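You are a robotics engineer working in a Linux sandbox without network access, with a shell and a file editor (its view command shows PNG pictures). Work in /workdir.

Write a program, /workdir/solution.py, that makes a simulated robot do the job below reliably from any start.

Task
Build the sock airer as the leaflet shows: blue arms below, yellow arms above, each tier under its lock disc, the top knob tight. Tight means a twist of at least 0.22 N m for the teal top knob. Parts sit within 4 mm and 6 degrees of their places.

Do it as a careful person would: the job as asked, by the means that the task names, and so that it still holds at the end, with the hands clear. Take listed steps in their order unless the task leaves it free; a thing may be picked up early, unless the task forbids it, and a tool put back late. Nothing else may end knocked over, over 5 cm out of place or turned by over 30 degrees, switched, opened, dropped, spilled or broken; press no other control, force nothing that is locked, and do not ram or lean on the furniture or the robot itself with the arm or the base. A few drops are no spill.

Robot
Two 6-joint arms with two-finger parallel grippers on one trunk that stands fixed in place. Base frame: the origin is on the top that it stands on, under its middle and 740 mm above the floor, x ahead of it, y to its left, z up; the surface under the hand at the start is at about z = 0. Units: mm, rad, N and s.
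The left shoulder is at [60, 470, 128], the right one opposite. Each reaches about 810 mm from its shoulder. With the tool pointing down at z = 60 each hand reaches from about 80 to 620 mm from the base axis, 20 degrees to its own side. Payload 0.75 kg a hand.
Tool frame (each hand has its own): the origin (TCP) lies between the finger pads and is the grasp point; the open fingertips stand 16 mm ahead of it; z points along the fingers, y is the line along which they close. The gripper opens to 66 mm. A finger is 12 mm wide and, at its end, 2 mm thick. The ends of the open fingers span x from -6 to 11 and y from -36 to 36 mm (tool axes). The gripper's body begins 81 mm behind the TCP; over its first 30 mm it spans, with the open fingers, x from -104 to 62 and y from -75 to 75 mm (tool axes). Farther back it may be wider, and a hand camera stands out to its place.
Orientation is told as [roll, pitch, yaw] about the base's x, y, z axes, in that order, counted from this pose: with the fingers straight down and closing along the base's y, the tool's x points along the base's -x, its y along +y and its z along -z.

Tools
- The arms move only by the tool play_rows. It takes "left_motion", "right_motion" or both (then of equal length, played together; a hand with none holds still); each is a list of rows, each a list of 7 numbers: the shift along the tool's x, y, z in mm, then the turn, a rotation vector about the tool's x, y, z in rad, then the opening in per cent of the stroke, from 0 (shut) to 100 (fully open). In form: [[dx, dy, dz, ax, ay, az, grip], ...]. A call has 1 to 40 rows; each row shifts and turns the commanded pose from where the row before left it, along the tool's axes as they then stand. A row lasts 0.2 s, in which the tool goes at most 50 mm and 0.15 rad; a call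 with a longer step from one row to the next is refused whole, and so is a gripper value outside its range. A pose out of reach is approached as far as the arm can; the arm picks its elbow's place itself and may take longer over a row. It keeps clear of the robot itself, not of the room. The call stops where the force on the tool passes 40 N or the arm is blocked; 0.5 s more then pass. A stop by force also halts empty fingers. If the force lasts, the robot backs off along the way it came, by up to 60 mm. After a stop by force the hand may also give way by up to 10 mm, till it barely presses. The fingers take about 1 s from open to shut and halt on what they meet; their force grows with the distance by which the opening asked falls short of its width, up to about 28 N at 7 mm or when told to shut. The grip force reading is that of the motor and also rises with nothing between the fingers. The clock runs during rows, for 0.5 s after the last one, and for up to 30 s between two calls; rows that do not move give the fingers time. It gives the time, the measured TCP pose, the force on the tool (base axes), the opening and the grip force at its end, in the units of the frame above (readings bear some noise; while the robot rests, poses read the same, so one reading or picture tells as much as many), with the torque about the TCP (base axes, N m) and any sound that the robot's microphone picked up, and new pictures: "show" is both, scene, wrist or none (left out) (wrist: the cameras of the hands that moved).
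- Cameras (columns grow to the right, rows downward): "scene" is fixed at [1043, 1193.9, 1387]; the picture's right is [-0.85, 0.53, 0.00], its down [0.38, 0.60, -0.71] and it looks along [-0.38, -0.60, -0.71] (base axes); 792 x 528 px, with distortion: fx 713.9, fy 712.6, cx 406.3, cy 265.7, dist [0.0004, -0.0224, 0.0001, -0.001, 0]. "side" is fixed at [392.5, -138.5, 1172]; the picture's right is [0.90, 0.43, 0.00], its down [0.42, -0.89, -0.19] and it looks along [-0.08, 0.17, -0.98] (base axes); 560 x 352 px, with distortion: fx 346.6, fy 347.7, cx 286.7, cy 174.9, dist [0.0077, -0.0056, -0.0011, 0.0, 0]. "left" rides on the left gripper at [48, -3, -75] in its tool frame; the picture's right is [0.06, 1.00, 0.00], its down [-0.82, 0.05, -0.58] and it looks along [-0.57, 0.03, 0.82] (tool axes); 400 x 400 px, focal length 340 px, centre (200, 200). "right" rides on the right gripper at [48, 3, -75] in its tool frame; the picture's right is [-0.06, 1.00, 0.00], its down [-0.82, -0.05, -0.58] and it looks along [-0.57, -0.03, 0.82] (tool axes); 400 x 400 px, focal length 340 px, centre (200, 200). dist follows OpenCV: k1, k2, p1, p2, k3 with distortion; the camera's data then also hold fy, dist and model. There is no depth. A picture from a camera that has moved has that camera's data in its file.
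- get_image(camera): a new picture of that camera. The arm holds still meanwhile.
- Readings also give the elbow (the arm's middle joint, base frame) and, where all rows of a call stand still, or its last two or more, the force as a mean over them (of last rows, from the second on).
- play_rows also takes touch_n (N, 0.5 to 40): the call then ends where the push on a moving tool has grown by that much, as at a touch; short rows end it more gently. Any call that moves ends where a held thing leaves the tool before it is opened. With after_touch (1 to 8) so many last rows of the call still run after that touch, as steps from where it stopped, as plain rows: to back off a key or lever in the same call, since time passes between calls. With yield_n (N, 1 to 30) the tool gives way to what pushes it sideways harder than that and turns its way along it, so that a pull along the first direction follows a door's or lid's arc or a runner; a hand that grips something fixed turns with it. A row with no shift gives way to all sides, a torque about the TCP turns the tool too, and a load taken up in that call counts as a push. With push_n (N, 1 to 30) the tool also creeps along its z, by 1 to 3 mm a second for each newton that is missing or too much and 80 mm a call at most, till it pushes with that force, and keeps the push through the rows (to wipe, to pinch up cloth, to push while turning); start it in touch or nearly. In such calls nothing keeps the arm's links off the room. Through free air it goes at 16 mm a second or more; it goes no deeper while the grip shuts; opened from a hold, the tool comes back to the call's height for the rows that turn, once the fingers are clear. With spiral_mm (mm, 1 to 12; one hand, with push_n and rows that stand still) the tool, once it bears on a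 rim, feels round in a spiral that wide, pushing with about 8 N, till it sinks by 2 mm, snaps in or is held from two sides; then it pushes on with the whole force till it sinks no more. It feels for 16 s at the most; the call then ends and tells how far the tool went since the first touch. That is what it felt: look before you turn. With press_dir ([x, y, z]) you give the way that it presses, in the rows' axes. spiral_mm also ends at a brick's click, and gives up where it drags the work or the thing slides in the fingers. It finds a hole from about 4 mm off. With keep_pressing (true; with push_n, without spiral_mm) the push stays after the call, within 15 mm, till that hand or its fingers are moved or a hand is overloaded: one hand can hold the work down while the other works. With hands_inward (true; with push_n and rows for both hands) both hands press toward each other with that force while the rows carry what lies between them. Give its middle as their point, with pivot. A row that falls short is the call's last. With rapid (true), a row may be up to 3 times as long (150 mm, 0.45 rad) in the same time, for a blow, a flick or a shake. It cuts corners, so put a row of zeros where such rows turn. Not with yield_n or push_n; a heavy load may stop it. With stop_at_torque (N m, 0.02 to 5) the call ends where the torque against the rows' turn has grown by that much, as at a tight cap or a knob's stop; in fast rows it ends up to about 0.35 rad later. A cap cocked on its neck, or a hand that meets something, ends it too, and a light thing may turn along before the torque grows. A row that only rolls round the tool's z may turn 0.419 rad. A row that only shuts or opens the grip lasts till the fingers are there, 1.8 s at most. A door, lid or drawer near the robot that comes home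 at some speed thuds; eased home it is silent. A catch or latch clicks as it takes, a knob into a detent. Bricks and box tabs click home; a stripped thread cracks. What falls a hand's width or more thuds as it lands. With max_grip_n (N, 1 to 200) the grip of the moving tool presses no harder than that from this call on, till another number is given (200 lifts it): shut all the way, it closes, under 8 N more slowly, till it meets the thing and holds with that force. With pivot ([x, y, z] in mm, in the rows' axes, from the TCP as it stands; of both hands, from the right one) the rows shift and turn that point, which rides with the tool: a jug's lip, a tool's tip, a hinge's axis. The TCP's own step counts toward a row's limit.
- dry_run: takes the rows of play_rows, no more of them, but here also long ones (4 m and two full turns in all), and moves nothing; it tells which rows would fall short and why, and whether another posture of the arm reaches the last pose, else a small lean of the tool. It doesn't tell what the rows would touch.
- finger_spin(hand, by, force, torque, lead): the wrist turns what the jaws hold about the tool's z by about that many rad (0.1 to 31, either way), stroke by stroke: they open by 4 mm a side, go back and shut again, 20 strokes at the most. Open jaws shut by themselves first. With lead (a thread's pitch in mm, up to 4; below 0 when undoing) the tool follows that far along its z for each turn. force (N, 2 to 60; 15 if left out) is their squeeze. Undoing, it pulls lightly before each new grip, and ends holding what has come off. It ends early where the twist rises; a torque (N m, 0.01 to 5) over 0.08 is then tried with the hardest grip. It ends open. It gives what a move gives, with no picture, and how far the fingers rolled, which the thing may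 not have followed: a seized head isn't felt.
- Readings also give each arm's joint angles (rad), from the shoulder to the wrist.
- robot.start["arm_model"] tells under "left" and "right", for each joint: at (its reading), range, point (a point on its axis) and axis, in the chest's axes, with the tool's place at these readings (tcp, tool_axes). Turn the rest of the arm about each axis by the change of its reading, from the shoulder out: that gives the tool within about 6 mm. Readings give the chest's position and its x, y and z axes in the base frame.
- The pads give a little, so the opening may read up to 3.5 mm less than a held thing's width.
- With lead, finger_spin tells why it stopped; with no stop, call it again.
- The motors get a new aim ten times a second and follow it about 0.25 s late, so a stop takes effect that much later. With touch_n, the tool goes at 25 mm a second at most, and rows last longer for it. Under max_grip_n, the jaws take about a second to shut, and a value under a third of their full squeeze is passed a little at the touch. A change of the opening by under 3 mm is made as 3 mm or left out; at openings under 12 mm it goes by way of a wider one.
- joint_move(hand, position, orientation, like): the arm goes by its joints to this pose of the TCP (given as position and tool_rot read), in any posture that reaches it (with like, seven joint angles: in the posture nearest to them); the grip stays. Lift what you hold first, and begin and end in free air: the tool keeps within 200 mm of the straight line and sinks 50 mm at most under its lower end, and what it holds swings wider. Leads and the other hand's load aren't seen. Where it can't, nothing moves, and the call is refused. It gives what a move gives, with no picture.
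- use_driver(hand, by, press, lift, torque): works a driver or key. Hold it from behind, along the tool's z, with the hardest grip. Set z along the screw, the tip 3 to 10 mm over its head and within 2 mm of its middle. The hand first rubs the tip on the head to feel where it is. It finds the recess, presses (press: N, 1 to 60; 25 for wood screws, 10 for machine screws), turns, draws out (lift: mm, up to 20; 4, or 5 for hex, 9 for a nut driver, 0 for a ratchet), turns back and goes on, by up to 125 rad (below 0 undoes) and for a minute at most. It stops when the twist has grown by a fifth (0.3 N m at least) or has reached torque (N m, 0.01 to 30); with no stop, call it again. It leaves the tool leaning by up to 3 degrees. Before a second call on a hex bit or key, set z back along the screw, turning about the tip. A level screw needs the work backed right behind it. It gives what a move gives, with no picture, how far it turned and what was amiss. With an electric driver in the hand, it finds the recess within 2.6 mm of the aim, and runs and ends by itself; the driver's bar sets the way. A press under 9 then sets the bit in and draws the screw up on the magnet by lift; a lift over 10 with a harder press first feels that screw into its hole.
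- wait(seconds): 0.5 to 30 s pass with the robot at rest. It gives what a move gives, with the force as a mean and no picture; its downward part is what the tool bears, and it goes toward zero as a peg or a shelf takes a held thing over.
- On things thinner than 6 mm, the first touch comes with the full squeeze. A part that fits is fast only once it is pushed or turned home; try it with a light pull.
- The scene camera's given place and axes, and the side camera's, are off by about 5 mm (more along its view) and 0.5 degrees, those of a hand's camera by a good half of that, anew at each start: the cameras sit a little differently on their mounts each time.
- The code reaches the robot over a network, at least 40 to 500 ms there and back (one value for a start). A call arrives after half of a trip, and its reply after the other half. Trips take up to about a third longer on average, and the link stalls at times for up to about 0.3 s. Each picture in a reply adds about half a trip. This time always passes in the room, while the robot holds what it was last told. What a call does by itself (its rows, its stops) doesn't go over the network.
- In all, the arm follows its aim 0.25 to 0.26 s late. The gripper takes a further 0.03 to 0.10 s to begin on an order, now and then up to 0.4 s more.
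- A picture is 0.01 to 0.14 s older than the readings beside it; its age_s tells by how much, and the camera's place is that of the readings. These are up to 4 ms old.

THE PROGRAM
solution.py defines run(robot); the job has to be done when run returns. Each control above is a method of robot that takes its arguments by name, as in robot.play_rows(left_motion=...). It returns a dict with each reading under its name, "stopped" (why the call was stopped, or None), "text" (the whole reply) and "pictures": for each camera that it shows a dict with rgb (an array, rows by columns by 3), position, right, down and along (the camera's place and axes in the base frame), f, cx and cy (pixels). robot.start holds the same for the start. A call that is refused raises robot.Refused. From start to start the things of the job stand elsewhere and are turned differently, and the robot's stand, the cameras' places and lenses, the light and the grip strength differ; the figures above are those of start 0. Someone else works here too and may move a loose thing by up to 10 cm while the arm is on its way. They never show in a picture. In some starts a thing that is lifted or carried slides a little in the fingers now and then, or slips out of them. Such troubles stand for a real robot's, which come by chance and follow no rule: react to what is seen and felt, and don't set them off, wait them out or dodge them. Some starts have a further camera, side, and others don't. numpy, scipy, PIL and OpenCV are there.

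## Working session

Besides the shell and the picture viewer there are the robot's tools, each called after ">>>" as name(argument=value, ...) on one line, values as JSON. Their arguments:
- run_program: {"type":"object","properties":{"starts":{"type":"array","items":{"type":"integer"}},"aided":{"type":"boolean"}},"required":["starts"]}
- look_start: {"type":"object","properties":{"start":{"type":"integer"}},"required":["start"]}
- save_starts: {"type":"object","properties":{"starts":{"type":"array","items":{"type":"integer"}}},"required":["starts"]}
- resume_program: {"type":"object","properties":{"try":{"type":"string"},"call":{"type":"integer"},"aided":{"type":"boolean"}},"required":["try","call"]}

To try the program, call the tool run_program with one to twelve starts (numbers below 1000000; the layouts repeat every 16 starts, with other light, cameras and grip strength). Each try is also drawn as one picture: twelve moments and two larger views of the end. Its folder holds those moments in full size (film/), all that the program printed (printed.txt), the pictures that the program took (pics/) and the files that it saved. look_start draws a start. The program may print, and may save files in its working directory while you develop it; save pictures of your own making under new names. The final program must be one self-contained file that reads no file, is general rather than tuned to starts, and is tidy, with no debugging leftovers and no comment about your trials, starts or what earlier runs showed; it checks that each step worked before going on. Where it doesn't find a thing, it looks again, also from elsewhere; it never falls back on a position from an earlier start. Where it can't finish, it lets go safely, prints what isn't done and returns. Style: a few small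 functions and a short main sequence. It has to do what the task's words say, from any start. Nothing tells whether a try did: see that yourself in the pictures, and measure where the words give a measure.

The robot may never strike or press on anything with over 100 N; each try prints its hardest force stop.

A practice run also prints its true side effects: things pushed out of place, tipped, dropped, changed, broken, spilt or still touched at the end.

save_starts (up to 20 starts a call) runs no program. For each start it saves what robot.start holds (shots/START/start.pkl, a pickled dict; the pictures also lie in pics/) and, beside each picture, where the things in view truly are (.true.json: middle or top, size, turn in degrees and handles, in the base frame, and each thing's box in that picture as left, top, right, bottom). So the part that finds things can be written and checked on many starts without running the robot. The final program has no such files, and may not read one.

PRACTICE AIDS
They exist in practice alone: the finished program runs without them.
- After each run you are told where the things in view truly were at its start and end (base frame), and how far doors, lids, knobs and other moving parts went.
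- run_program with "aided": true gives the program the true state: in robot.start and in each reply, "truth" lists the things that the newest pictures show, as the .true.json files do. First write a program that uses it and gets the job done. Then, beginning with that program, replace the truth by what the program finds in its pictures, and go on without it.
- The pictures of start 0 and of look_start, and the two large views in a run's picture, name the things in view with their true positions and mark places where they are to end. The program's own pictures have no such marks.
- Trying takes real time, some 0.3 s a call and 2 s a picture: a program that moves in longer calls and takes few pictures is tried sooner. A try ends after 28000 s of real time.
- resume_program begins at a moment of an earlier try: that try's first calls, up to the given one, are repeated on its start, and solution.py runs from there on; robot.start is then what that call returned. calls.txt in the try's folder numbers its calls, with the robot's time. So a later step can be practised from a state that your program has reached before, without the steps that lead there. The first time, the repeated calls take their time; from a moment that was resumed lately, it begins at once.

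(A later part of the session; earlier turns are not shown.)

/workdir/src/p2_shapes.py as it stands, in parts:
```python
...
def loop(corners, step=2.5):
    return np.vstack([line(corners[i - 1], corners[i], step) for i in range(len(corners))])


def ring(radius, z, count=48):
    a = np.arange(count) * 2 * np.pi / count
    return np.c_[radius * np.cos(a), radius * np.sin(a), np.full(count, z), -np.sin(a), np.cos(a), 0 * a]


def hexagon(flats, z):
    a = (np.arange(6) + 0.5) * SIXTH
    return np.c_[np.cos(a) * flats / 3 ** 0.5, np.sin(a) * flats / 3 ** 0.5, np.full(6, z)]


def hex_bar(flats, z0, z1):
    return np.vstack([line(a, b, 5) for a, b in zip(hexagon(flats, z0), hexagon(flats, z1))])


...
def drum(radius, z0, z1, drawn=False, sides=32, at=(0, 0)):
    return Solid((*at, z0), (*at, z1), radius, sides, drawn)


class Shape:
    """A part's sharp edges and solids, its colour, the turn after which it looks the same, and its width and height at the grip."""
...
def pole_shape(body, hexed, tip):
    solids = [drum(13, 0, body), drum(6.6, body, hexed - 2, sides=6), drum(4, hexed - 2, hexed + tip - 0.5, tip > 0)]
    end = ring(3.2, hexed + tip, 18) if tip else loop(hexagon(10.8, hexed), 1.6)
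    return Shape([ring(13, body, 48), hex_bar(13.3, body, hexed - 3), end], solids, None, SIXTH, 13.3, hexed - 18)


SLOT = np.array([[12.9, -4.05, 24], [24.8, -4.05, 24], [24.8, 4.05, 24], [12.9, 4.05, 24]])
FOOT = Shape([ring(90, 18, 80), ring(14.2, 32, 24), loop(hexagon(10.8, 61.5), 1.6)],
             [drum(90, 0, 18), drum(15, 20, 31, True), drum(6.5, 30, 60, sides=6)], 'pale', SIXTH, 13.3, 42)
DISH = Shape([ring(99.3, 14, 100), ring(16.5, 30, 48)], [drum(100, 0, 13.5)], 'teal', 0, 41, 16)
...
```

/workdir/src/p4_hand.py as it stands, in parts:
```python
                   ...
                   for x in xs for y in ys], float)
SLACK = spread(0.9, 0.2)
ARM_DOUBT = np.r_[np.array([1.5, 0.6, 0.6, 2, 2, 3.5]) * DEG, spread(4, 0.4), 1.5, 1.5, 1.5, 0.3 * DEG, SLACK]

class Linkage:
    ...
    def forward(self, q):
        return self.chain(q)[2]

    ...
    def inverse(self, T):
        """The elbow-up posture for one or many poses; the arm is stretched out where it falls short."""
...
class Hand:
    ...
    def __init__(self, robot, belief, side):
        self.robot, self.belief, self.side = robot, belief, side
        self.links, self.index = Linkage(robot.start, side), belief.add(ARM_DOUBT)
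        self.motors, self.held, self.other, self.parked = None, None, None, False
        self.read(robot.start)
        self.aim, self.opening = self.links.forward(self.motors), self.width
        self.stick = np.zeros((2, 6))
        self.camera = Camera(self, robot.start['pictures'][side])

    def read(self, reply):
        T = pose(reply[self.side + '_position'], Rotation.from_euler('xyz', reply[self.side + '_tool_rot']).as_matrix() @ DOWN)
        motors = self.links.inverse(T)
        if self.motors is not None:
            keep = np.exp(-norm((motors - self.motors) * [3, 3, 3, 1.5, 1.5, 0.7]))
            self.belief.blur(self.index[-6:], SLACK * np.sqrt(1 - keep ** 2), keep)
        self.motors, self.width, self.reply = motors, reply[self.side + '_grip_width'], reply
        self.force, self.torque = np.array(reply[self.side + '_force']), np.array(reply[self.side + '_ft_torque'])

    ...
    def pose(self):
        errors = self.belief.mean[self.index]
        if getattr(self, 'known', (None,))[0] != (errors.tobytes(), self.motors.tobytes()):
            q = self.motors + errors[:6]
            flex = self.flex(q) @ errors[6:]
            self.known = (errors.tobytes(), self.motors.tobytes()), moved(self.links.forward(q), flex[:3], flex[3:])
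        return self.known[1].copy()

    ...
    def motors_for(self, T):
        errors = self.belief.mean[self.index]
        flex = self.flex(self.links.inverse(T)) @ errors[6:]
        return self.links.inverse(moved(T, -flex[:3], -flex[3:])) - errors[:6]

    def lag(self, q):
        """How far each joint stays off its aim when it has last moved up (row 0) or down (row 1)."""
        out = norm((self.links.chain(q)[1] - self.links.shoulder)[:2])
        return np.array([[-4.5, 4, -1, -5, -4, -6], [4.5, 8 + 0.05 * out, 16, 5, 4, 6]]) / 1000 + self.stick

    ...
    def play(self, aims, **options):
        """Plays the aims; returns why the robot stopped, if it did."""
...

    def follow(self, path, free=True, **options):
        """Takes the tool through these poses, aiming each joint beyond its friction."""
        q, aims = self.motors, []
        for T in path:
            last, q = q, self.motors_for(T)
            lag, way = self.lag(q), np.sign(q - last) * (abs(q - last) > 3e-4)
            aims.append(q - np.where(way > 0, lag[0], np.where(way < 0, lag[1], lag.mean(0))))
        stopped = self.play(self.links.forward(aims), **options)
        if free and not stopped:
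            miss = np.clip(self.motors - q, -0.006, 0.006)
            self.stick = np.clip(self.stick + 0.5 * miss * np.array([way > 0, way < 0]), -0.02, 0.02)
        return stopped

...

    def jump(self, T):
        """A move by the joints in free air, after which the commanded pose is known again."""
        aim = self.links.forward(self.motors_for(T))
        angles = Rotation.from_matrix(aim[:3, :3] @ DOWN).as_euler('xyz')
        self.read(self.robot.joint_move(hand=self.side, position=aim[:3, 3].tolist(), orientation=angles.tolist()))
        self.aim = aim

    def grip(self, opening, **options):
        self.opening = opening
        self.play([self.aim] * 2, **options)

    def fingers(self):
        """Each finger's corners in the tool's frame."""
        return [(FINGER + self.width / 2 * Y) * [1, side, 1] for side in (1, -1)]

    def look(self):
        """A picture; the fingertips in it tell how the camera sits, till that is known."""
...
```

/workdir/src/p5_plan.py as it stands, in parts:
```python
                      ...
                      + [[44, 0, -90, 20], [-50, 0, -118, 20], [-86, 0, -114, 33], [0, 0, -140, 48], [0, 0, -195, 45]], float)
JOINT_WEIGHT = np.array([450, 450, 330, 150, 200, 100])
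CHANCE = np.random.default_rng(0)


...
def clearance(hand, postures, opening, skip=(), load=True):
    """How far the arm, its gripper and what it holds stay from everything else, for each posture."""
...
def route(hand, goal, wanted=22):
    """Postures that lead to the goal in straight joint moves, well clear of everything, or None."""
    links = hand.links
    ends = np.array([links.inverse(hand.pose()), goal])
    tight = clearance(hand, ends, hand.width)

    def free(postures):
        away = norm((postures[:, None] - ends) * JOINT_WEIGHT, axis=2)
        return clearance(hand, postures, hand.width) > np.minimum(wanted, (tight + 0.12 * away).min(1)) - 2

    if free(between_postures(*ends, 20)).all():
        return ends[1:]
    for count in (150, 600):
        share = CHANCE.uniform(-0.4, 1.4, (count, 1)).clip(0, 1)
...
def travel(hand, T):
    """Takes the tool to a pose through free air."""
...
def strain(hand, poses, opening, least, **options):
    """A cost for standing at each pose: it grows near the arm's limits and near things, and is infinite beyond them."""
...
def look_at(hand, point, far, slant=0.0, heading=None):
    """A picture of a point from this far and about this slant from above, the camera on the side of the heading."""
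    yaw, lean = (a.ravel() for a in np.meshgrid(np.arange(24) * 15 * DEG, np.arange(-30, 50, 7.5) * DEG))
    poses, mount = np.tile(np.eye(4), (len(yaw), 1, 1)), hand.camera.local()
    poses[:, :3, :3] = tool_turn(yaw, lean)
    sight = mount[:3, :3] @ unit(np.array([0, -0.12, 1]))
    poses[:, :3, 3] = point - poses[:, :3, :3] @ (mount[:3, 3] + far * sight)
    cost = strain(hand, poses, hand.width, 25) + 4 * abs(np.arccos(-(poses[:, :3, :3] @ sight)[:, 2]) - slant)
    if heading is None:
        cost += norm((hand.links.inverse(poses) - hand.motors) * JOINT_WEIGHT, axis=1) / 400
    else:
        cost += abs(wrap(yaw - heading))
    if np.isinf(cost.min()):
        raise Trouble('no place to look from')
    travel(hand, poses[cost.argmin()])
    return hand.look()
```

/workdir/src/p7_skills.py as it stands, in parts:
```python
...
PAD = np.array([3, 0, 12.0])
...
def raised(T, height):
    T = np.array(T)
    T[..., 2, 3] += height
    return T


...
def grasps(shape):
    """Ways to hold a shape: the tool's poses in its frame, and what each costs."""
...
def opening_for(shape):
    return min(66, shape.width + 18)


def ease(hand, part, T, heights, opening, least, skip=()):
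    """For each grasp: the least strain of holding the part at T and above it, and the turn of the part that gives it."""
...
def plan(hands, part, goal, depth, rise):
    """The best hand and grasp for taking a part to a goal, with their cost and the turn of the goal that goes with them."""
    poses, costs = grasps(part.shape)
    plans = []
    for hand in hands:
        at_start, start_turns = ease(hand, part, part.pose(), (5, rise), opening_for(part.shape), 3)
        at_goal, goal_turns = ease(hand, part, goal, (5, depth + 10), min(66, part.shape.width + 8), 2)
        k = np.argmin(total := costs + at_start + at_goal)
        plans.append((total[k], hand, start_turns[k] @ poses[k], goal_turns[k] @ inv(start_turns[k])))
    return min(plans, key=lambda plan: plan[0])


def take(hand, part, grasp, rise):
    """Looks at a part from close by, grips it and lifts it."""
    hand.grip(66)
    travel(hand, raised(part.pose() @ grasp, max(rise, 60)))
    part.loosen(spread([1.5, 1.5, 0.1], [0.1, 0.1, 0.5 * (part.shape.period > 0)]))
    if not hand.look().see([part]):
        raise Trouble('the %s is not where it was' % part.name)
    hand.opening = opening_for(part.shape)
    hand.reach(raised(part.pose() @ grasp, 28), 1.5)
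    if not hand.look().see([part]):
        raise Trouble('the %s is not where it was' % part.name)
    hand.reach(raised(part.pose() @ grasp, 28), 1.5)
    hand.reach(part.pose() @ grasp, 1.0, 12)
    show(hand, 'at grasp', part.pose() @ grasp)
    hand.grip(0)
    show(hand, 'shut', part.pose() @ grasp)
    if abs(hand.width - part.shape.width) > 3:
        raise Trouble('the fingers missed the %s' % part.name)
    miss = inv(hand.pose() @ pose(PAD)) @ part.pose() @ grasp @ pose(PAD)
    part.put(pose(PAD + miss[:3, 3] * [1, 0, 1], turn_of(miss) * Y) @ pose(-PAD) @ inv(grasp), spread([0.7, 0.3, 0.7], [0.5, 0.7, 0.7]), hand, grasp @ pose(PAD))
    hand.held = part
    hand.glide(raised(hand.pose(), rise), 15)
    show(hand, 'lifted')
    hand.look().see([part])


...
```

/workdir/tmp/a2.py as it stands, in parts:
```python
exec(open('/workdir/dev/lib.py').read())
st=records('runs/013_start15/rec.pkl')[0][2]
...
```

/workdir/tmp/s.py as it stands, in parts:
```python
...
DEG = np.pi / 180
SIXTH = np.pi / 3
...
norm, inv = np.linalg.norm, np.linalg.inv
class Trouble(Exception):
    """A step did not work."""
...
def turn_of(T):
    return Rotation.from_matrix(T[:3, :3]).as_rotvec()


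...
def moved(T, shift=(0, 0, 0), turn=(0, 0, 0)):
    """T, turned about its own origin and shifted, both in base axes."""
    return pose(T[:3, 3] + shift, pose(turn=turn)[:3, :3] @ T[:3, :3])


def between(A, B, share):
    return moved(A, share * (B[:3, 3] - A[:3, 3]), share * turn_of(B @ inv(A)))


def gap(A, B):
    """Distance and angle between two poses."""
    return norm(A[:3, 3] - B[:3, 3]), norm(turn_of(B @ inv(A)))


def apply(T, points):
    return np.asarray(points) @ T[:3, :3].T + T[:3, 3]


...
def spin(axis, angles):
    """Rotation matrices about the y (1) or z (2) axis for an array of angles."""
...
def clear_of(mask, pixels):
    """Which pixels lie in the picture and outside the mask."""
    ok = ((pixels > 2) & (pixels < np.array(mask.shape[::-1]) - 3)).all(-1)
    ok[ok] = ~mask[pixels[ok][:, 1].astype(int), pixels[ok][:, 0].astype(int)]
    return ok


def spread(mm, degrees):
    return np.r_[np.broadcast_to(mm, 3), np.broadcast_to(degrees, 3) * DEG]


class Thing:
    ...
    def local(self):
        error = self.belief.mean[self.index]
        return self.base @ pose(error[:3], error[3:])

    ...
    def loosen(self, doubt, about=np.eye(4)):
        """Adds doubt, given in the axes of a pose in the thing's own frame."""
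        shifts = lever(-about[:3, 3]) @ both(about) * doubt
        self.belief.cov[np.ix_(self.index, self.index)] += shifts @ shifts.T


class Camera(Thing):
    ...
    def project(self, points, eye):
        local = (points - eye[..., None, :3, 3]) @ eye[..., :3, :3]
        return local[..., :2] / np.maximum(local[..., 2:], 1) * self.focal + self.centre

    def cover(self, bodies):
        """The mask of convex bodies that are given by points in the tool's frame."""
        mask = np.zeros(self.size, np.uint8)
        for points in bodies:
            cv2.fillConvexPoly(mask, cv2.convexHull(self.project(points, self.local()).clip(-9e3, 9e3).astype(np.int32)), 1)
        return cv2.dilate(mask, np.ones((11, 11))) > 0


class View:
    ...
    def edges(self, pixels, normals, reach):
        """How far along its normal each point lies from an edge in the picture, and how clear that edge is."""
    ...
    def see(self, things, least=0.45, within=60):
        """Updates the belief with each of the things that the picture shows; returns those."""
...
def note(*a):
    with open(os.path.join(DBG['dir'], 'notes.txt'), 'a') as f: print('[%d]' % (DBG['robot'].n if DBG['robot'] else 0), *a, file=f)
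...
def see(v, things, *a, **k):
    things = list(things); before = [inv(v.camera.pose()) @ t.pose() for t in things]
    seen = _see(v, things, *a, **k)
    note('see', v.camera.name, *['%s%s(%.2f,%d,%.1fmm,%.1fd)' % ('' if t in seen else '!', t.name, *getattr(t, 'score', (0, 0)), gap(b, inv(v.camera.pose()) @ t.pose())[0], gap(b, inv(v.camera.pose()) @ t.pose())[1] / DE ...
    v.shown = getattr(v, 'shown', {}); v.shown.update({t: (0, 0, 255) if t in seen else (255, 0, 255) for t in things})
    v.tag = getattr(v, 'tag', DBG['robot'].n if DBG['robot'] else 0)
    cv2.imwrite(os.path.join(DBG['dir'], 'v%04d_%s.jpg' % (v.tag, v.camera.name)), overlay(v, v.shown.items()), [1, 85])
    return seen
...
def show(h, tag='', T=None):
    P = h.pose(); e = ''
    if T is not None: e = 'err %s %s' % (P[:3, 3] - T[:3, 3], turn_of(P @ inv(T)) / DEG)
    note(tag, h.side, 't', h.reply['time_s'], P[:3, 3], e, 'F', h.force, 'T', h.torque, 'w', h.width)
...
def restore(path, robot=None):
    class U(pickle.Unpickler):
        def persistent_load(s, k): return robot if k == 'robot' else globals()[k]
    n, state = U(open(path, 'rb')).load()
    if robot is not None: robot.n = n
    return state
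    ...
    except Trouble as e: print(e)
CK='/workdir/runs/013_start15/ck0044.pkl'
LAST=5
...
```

```bash
cd /workdir && python3 - <<'E'
p='src/p4_hand.py'; s=open(p).read()
a=s.index("    def follow("); b=s.index("    def jump(")
s=s[:a]+'''    def follow(self, path, learn=0.0, **options):
        """Takes the tool through these poses, aiming each joint beyond its friction; one that need not move is left alone."""
        postures = np.array([self.motors] + [self.motors_for(T) for T in path])
        idle = abs(postures - self.motors).max(0) * JOINT_WEIGHT < 0.35
        aims, way, rest = [], np.sign(postures[-1] - postures[0]), self.links.inverse(self.aim)
        for last, q in zip(postures, postures[1:]):
            way = np.where(abs(q - last) > 3e-4, np.sign(q - last), way)
            aims.append(np.where(idle, rest, q - np.where(way > 0, *self.lag(q))))
        stopped = self.play(self.links.forward(aims), **options)
        if not stopped:
            self.stick += learn * np.clip(self.motors - q, -0.008, 0.008) * np.array([way > 0, way < 0]) * ~idle
        return stopped

    def glide(self, T, step=25, learn=0.0, **options):
        """Goes straight to a pose, slowing down on the way."""
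        start = self.pose()
        far, angle = gap(start, T)
        count = int(1.5 * max(far / step, angle / 0.1)) + 3
        return self.follow([between(start, T, share) for share in np.sin(np.linspace(0, np.pi / 2, count + 1)[1:])], learn, **options)

    def miss(self, T, point=(0, 0, 0)):
        """How far a point of the tool's frame is from where it would be with the tool at T."""
        return apply(self.pose(), point) - apply(T, point)

    def reach(self, T, within=1.0, step=25, point=(0, 0, 0), height=0.3):
        """Goes straight to a pose in free air and corrects until the point is there; its height counts for less."""
        for _ in range(5):
            if self.glide(T, step, 0.4) not in (None, 'out of reach'):
                raise Trouble('the %s hand met something' % self.side)
            if norm(self.miss(T, point) * [1, 1, height]) < within and gap(self.pose(), T)[1] < DEG:
                return

'''+s[b:]
s=s.replace('''        if self.motors is not None:
            keep = np.exp(-norm((motors - self.motors) * [3, 3, 3, 1.5, 1.5, 0.7]))
''','''        if self.motors is not None:
            keep = np.exp(-norm((motors - self.motors) * [3, 3, 3, 1.5, 1.5, 0.7]))
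            self.stick *= keep ** 0.3
''').replace("SLACK = spread(0.9, 0.2)\n","JOINT_WEIGHT = np.array([450, 450, 330, 150, 200, 100])\nSLACK = spread(0.9, 0.2)\n")
s=s.replace("self.motors, self.held, self.other, self.parked = None, None, None, False\n","self.motors, self.held, self.other, self.parked, self.stick = None, None, None, False, np.zeros((2, 6))\n").replace("        self.stick = np.zeros((2, 6))\n","")
s=s.replace("[[-4.5, 4, -1, -5, -4, -6], [4.5, 8 + 0.05 * out, 16, 5, 4, 6]]","[[-2.5, 4, 2, -4, -4, -4], [3.5, 6 + 0.052 * out, 18, 2, 4, 4]]")
open(p,'w').write(s)
p='src/p5_plan.py'; s=open(p).read()
s=s.replace("JOINT_WEIGHT = np.array([450, 450, 330, 150, 200, 100])\n","")
s=s.replace("    tight = clearance(hand, ends, hand.width)\n","    opening = max(hand.width, hand.opening)\n    tight = clearance(hand, ends, opening)\n").replace("return clearance(hand, postures, hand.width) >","return clearance(hand, postures, opening) >")
s=s.replace("    cost = strain(hand, poses, hand.width, 25) +","    hand.opening = 0 if hand.held else 66\n    cost = strain(hand, poses, 66, 25) +")
open(p,'w').write(s)
p='src/p2_shapes.py'; s=open(p).read()
a=s.index("FOOT = Shape"); b=s.index("DISH = ")
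s=s[:a]+'''FOOT = Shape([ring(90, 18, 80), ring(14.2, 34, 30), hex_bar(13.3, 34, 56), loop(hexagon(10.8, 62), 0.9)],
             [drum(90, 0, 18), drum(15, 22, 33), drum(6.5, 30, 60, sides=6)], 'pale', SIXTH, 13.3, 45)
'''+s[b:]
s=s.replace("loop(hexagon(10.8, hexed), 1.6)","loop(hexagon(10.8, hexed), 1.0)").replace("ring(3.2, hexed + tip, 18)","ring(3.2, hexed + tip, 24)")
open(p,'w').write(s)

p='src/p7_skills.py'; s=open(p).read()
s=s[:s.index("def take(")]+'''def confirm(view, part, doubt, wide, about=np.eye(4)):
    """Measures a part that should be in view, with a wider search if it does not fit well at once."""
    part.loosen(doubt, about)
    if view.see([part], 0.72):
        return True
    part.loosen(wide, about)
    return bool(view.see([part], 0.5))


def take(hand, part, grasp, rise):
    """Looks at a part from close by, grips it and lifts it."""
    turns = part.shape.period > 0
    hand.opening = 66
    travel(hand, raised(part.pose() @ grasp, max(rise, 60)))
    for height in (28, 14):
        if not confirm(hand.look(), part, spread([1, 1, 0.1], [0.1, 0.1, turns]), spread([4, 4, 0.3], [0.3, 0.3, 12 * turns])):
            raise Trouble('the %s is not where it was' % part.name)
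        hand.opening = opening_for(part.shape)
        hand.reach(raised(part.pose() @ grasp, height), 1.5)
    hand.reach(part.pose() @ grasp, 1.3, 8, PAD, 1)
    show(hand, 'at grasp', part.pose() @ grasp)
    hand.grip(0)
    if abs(hand.width - part.shape.width) > 3:
        raise Trouble('the fingers missed the %s' % part.name)
    part.hold = grasp @ pose(PAD)
    miss = inv(hand.pose() @ pose(PAD)) @ part.pose() @ part.hold
    part.put(pose(PAD + miss[:3, 3] * [1, 0, 1], turn_of(miss) * Y) @ inv(part.hold), spread([0.7, 0.3, 0.7], [0.4, 0.5, 0.7]), hand, part.hold)
    hand.held = part
    hand.glide(raised(hand.pose(), rise), 15)
    show(hand, 'lifted')
    check_hold(hand, hand.look())


def check_hold(hand, view):
    """Measures how the held part sits between the fingers."""
    part, was = hand.held, hand.held.local()
    if abs(hand.width - part.shape.width) > 3.5 or not confirm(view, part, spread([0.3, 0, 0.3], [0, 0.2, 0]), spread([5, 0.5, 5], [0.5, 8, 1]), part.hold):
        raise Trouble('lost hold of the ' + part.name)
    d = inv(was @ part.hold) @ part.local() @ part.hold; note('HOLD', part.name, d[:3, 3], turn_of(d) / DEG)


def peek(hand, T, thing):
    """A picture from a pose near T at which the held part hides little of the thing."""
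    part, yaw = hand.held, np.arctan2(T[1, 0], T[0, 0])
    solids = [] if part.shape is DISH else part.shape.solids
    mask = hand.camera.cover(hand.fingers() + [apply(part.local(), solid.skin) for solid in solids])
    shifts = np.array(list(itertools.product(np.arange(-60, 31, 10), np.arange(-50, 51, 10), (0, 20, 45, 80))), float)
    poses = np.array([moved(T, shift) for shift in shifts @ spin(2, yaw).T])
    eyes, points = poses @ hand.camera.local(), apply(thing.pose(), thing.shape.edges[-1][:, :3])
    shown = clear_of(mask, hand.camera.project(points, eyes))
    if part.shape is DISH:
        for z in (0, 30):
            shown &= through(poses @ part.local() @ pose(z * Z), eyes, points) < 15
    cost = strain(hand, poses, hand.width, 6) + 5 * (1 - shown.mean(1)) + norm(shifts, axis=1) / 60
    if np.isinf(cost.min()):
        raise Trouble('no place to look from')
    note('peek', shifts[cost.argmin()], shown.mean(1)[cost.argmin()])
    travel(hand, poses[cost.argmin()])
    return hand.look()


def through(planes, eyes, points):
    """How far from each plane's origin the line from its eye to each point passes through it."""
    back = inv(planes)
    eyes, points = (back @ eyes)[:, None, :3, 3], points @ back[:, :3, :3].swapaxes(1, 2) + back[:, None, :3, 3]
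    return norm(eyes + (points - eyes) * eyes[..., 2:] / (eyes - points)[..., 2:], axis=-1)


def let_go(hand, rise):
    hand.held = None
    hand.grip(min(66, hand.width + 9))
    hand.glide(raised(hand.pose(), rise), 12)


def lower(hand, goal, depth):
    """Lowers the held part from above its guides, wriggling where it sticks; returns how far above the goal it has stopped."""
    back, tip = inv(hand.held.local()), apply(hand.held.local(), hand.held.shape.skin.min(0) * Z * (hand.held.shape.period > np.pi) / 2)

    def height():
        return hand.miss(goal @ back, tip)[2]

    for level in (depth + 14, depth + 8, depth + 3):
        hand.reach(raised(goal, level) @ back, 0.6 if level < depth + 5 else 3, 6, tip)
        note('   level', level, hand.miss(raised(goal, level) @ back, tip))
    wriggles = 0
    while level > -3 and wriggles < 3:
        level = max(min(level, height()) - (8 if level > depth - 14 else 20), -3)
        hand.glide(raised(goal, level) @ back, 5)
        note('   level %.1f' % level, hand.miss(raised(goal, level) @ back, tip), hand.force)
        while height() > max(level + 4.5, 3) and wriggles < 3:
            wriggles, level, angles = wriggles + 1, height() - 6, np.linspace(0, 4 * np.pi, 17)[1:]
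            swing = np.sin(angles / 4) * (0.8 + 0.7 * wriggles)
            hand.follow([moved(goal, [s * np.cos(a), s * np.sin(a), level], s * np.sin(1.5 * a) * 2 * DEG * Z) @ back for a, s in zip(angles, swing)])
            note('   WRIGGLE %.1f' % level, hand.miss(raised(goal, level) @ back, tip), hand.force)
    return height()


def insert(hand, base, seat, depth, guides):
    """Puts the held part onto its seat on the base; it first meets the guides at this depth above the seat."""
    part = hand.held
    for attempt in range(4):
        above = raised(base.pose() @ seat, depth + 20) @ inv(part.local())
        view = peek(hand, above, guides[0])
        check_hold(hand, view)
        if not confirm(view, guides[0], spread([0.3, 0.3, 0.1], [0.2, 0.2, 0.5]), spread([3, 3, 0.5], [0.5, 0.5, 8])):
            raise Trouble('cannot see the ' + guides[0].name)
        view.see(guides[1:], 0.6)
        travel(hand, raised(base.pose() @ seat, depth + 20) @ inv(part.local()))
        left = lower(hand, base.pose() @ seat, depth)
        if left < 3:
            break
        hand.glide(raised(hand.pose(), depth + 20 - left), 6)
    else:
        raise Trouble('the %s does not go in' % part.name)
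    note('SEATED', part.name, left, attempt)
    hand.look().see([part])
    droop = pose(9 * X, 4 * DEG * Y) @ pose(-9 * X) if part.shape.period > np.pi else np.eye(4)
    part.put(seat @ droop, spread([0.5, 0.5, 0.7], [0.5, 1.5 if part.shape.period > np.pi else 0.5, 2 * (part.shape.period > 0)]), base)
    let_go(hand, max(depth + 10, 50))
    hand.look().see([part] + guides)
    d = inv(seat) @ part.local(); note('RESULT', part.name, d[:3, 3], turn_of(d) / DEG)


def mount(hands, part, base, seat, depth, guides, rise=45):
    cost, hand, grasp, turn = plan(hands, part, base.pose() @ seat, depth, rise)
    note('PLAN', part.name, hand.side, cost, grasp[:3, 3], np.arccos(-grasp[2, 2]) / DEG, grasp[:3, 0])
    if np.isinf(cost):
        raise Trouble('no way to mount the ' + part.name)
    take(hand, part, grasp, rise)
    insert(hand, base, seat @ turn, depth, guides)
'''
s=s.replace("(5, depth + 10)","(5, depth + 20)")
open(p,'w').write(s)
E
cat > tmp/site.py <<'E'
exec(open('/workdir/dev/lib.py').read())
B,hands,parts=restore('runs/013_start15/ck0044.pkl')
foot,dish,hub,hub2,disc,disc2,knob=parts[:7]; blue=parts[7:13]; yellow=parts[13:19]; holder,long,short=parts[19:]
B.mean[:]=0; L,R=hands; z=spread(0,0)
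def goalcost(h,p,goal,depth,vertical=False):
    G,c=grasps(p.shape); e,_=ease(h,p,goal,(5,depth+20),min(66,p.shape.width+8),2)
    lean=np.degrees(np.arcsin(G[:,2,0])); t=c+e+(99*(abs(lean)>1) if vertical else 0); k=t.argmin()
    return '%4.1f(%3.0f%s)'%(t[k],lean[k],('' if p.shape.period<4 else '%s%2.0f'%('+-'[int(G[k,0,0]>0)],(G[k]@pose(PAD))[0,3]))) if t[k]<50 else '  --  '
for x,y in eval(sys.argv[1]):
  for yaw in eval(sys.argv[2]):
    B.things=[]; out=[]
    def put(p,base,seat): p.put(seat,z,base); B.things.append(p)
    put(foot,None,pose((x,y,0),yaw*DEG*Z)); put(dish,foot,pose(22*Z)); put(long,foot,pose(34*Z)); 
    put(hub,long,pose(115*Z))
    for tier,H,h in ((blue,hub,R),(yellow,hub2,L)):
        seats=sorted([pose(turn=k*SIXTH*Z)@pose((18.85,0,24)) for k in range(6)],key=lambda s:-norm((H.pose()@s)[:3,3]-h.links.shoulder))
        for a,s in zip(tier,seats): out.append(goalcost(h,a,H.pose()@s,20)); put(a,H,s)
        if tier is blue:
            out.append('| disc '+goalcost(R,disc,long.pose()@pose(150*Z),39)); put(disc,long,pose(150*Z)); out.append('short '+goalcost(L,short,long.pose()@pose(160*Z),29)); put(short,long,pose(160*Z))
            out.append('hub '+goalcost(R,hub2,short.pose()@pose(87*Z),56)+goalcost(L,hub2,short.pose()@pose(87*Z),56)+'\n            '); put(hub2,short,pose(87*Z))
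    out.append('| disc '+goalcost(R,disc2,short.pose()@pose(122*Z),21)); put(disc2,short,pose(122*Z)); out.append('knob '+goalcost(L,knob,short.pose()@pose(132*Z),0,True)+goalcost(L,knob,short.pose()@pose(132*Z),11)+goalcost(R,knob,short.pose()@pose(132*Z),11))
    print('%3d %3d %3d '%(x,y,yaw),*out)
E
time python3 tmp/site.py "[(185,75),(185,40),(185,0),(170,70),(220,60)]" "[0,15,30,45]"
```

```text
185  75   0   1.4( 20-16)  1.4( 30-16)  2.3( 40-16)   --    0.7( 20+16)  0.8( 20+16) | disc  0.3( 20) short  0.1( 20) hub  0.8( 40) 0.1( 20)
              1.2(-20+24)  1.1( 20-16)  1.3( 20-16)  0.9( 20+16)  0.7( 20+16)  1.1( 20+16) | disc  0.8( 40) knob   --   0.2( 20) 0.9( 40)
185  75  15   1.7(-30+16)  1.5( 30-16)  1.6( 30-16)  1.7(-20-16)  0.7( 20+16)  1.2(-10-16) | disc  0.3( 20) short  0.2( 20) hub  0.8( 40) 0.1( 20)
              1.1( 20-16)  1.1( 20-16)  1.6( 30-16)  1.8( 30-16)  0.7( 20+16)  0.7( 20+16) | disc  0.9( 40) knob   --   0.2( 20) 0.9( 40)
185  75  30   1.6( 20-16)  1.4( 30-16)  1.9( 40-16)  1.3( 40+16)  1.1( 10+16)  1.0( 20+16) | disc  0.3( 20) short  0.1( 20) hub  0.8( 40) 0.1( 20)
              1.2(-20+24)  1.1( 20-16)  1.3( 20-16)  1.1( 20+16)  0.7( 20+16)  0.8( 20+16) | disc  0.9( 40) knob   --   0.2( 20) 0.9( 40)
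185  75  45   1.4( 30-16)  1.3( 30-16)   --     --    0.7( 10+16)  0.7( 10+16) | disc  0.3( 20) short  0.1( 20) hub  0.8( 40) 0.1( 20)
              1.2(-20+24)  1.1( 20-16)  1.2( 20-16)  0.8( 20+16)  0.7( 20+16)  1.2(-10-16) | disc  0.9( 40) knob   --   0.2( 20) 0.9( 40)
185  40   0   1.3(-20+24)  1.1( 20-16)  1.2( 20-16)  1.2(  0+16)  0.6( 10+16)  0.8( 20+16) | disc  0.2( 20) short  0.2( 20) hub  0.6( 40) 0.2( 20)
              1.4(-20+16)  1.2( 30-16)  1.4( 30-16)   --    0.7( 20+16)  1.0( 20+16) | disc  0.7( 30) knob   --   0.3( 20) 0.7( 40)
185  40  15   1.3(-20+24)  1.1( 20-16)  1.1( 20-16)  0.9(  0+16)  0.6( 10+16)  1.1(  0-16) | disc  0.2( 20) short  0.3( 20) hub  0.6( 40) 0.2( 20)
              1.2( 20-16)  1.2( 20-16)  2.1( 40-16)  2.4( 40-16)  0.7( 20+16)  0.7( 20+16) | disc  0.7( 30) knob   --   0.3( 20) 0.7( 40)
185  40  30   1.3(-20+24)  1.1( 20-16)  1.2( 20-16)  0.7( 20+16)  0.7( 10+16)  0.9( 20+16) | disc  0.2( 20) short  0.2( 20) hub  0.6( 40) 0.2( 20)
              1.4(-20+16)  1.2( 20-16)  1.5( 30-16)  1.3( 30+16)  0.7( 20+16)  0.9( 20+16) | disc  0.7( 40) knob   --   0.3( 20) 0.7( 40)
185  40  45   1.1( 20-16)  1.1( 20-16)  1.6( 20-16)  1.7( 30-16)  0.6( 10+16)  0.6( 10+16) | disc  0.2( 20) short  0.1( 20) hub  0.6( 40) 0.2( 20)
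              1.4(-20+16)  1.3( 30-16)  1.3( 30-16)  0.8( 20+16)  0.8( 20+16)  1.3(-10-16) | disc  0.7( 40) knob   --   0.3( 20) 0.7( 40)
185   0   0   0.9(-10+16)  0.9(-10+16)  0.8(  0+16)  0.9(  0+16)  0.6( 10+16)  0.8( 20+16) | disc  0.1( 10) short  0.3( 30) hub  0.3( 30) 0.3( 30)
              1.6( 30-16)  1.5( 30-16)  2.7( 50-34)   --    0.8( 20+16)  1.0( 20+16) | disc  0.4( 30) knob   --   0.4( 30) 0.4( 30)
185   0  15   0.9(-10+16)  0.8(  0+16)  0.8(  0+16)  0.7(  0+16)  0.6( 10+16)  1.0(  0-16) | disc  0.1( 10) short  0.7( 40) hub  0.3( 30) 0.3( 30)
              1.3( 30-16)  1.3( 30-16)   --     --    0.7( 20+16)  0.7( 20+16) | disc  0.4( 30) knob   --   0.4( 30) 0.4( 30)
185   0  30   0.9(-10+16)  0.9(-10+16)  0.8(  0+16)  0.6( 10+16)  0.6( 10+16)  0.8( 20+16) | disc  0.1( 10) short  0.3( 30) hub  0.3( 30) 0.3( 30)
              1.6( 30-16)  1.5( 30-16)  2.4( 50-16)  1.8( 50+16)  0.8( 20+16)  1.0( 20+16) | disc  0.4( 30) knob   --   0.4( 30) 0.4( 30)
185   0  45   0.9(-10+16)  0.9(-10+16)  0.7(  0+16)  0.7( 10+16)  0.6( 10+16)  0.6( 10+16) | disc  0.1( 10) short  0.3( 30) hub  0.3( 30) 0.3( 30)
              1.7(-30+16)  1.7( 40-16)  1.7( 40-16)   --    1.0( 30+16)  1.5(-20-16) | disc  0.4( 30) knob   --   0.4( 30) 0.4( 30)
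170  70   0   1.3( 20-16)  1.3( 20-16)  2.2( 40-24)   --    0.7( 10+16)  0.8( 20+16) | disc  0.3( 20) short  0.1( 20) hub  0.7( 40) 0.1( 20)
              1.2(-20+24)  1.1( 20-16)  1.3( 20-16)  1.0( 20+16)  0.7( 20+16)  0.9( 20+16) | disc  0.8( 40) knob   --   0.2( 20) 0.8( 40)
170  70  15   1.4(-20+16)  1.4( 30-16)  1.4( 30-16)  1.9(-20-16)  0.7( 20+16)  1.2(-10-16) | disc  0.3( 20) short  0.2( 20) hub  0.7( 40) 0.1( 20)
              1.1( 20-16)  1.1( 20-16)  1.7( 30-16)  1.7( 30-16)  0.7( 20+16)  0.7( 20+16) | disc  0.8( 40) knob   --   0.2( 20) 0.8( 40)
170  70  30   1.4(-20+16)  1.4( 30-16)  1.7( 30-16)  1.0( 30+16)  1.3(-10-16)  1.1( 20+16) | disc  0.3( 20) short  0.1( 20) hub  0.7( 40) 0.1( 20)
              1.2(-20+24)  1.1( 20-16)  1.3( 20-16)  1.0( 20+16)  0.7( 20+16)  0.9( 20+16) | disc  0.8( 40) knob   --   0.2( 20) 0.8( 40)
170  70  45   1.2( 20-16)  1.2( 20-16)  3.0( 50-24)   --    0.6( 10+16)  0.7( 10+16) | disc  0.2( 20) short  0.1( 20) hub  0.7( 40) 0.1( 20)
              1.2(-20+24)  1.1( 20-16)  1.1( 20-16)  0.8( 20+16)  0.8( 20+16)  1.2(-10-16) | disc  0.7( 40) knob   --   0.2( 20) 0.8( 40)
220  60   0   1.5(-20+16)  1.4( 30-16)  1.9( 40-16)  1.2( 30+16)  0.7( 20+16)  1.0( 20+16) | disc  0.3( 20) short  0.1( 20) hub  0.8( 40) 0.2( 20)
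              1.3(-20+16)  1.2( 20-16)  1.3( 30-16)  1.0( 20+16)  0.7( 20+16)  1.3(-10-16) | disc  0.8( 40) knob   --   0.3( 20) 0.9( 40)
220  60  15   1.5(-20+16)  1.4( 30-16)  1.5( 30-16)  0.7( 20+16)  0.8( 20+16)  1.2(-10-16) | disc  0.3( 20) short  0.2( 20) hub  0.8( 40) 0.2( 20)
              1.2( 20-16)  1.1( 20-16)  1.7( 30-16)  2.8( 40-24)  0.7( 20+16)  0.7( 20+16) | disc  0.8( 40) knob   --   0.3( 20) 0.9( 40)
220  60  30   1.3( 20-16)  1.4( 30-16)  2.0( 40-16)  1.5( 40+16)  0.7( 20+16)  0.8( 20+16) | disc  0.3( 20) short  0.2( 20) hub  0.8( 40) 0.2( 20)
              1.2( 20-16)  1.1( 20-16)  1.6( 30-16)  1.6( 40+16)  0.7( 20+16)  0.7( 20+16) | disc  0.8( 40) knob   --   0.3( 20) 0.9( 40)
220  60  45   1.2( 20-16)  1.3( 20-16)   --     --    0.6( 10+16)  0.6( 10+16) | disc  0.2( 20) short  0.1( 20) hub  0.8( 40) 0.2( 20)
              1.3(-20+16)  1.2( 20-16)  1.3( 30-16)  0.9( 20+16)  0.7( 20+16)  1.3(-10-16) | disc  0.8( 40) knob   --   0.3( 20) 0.9( 40)
real	0m6.102s
user	0m6.133s
sys	0m0.073s
```

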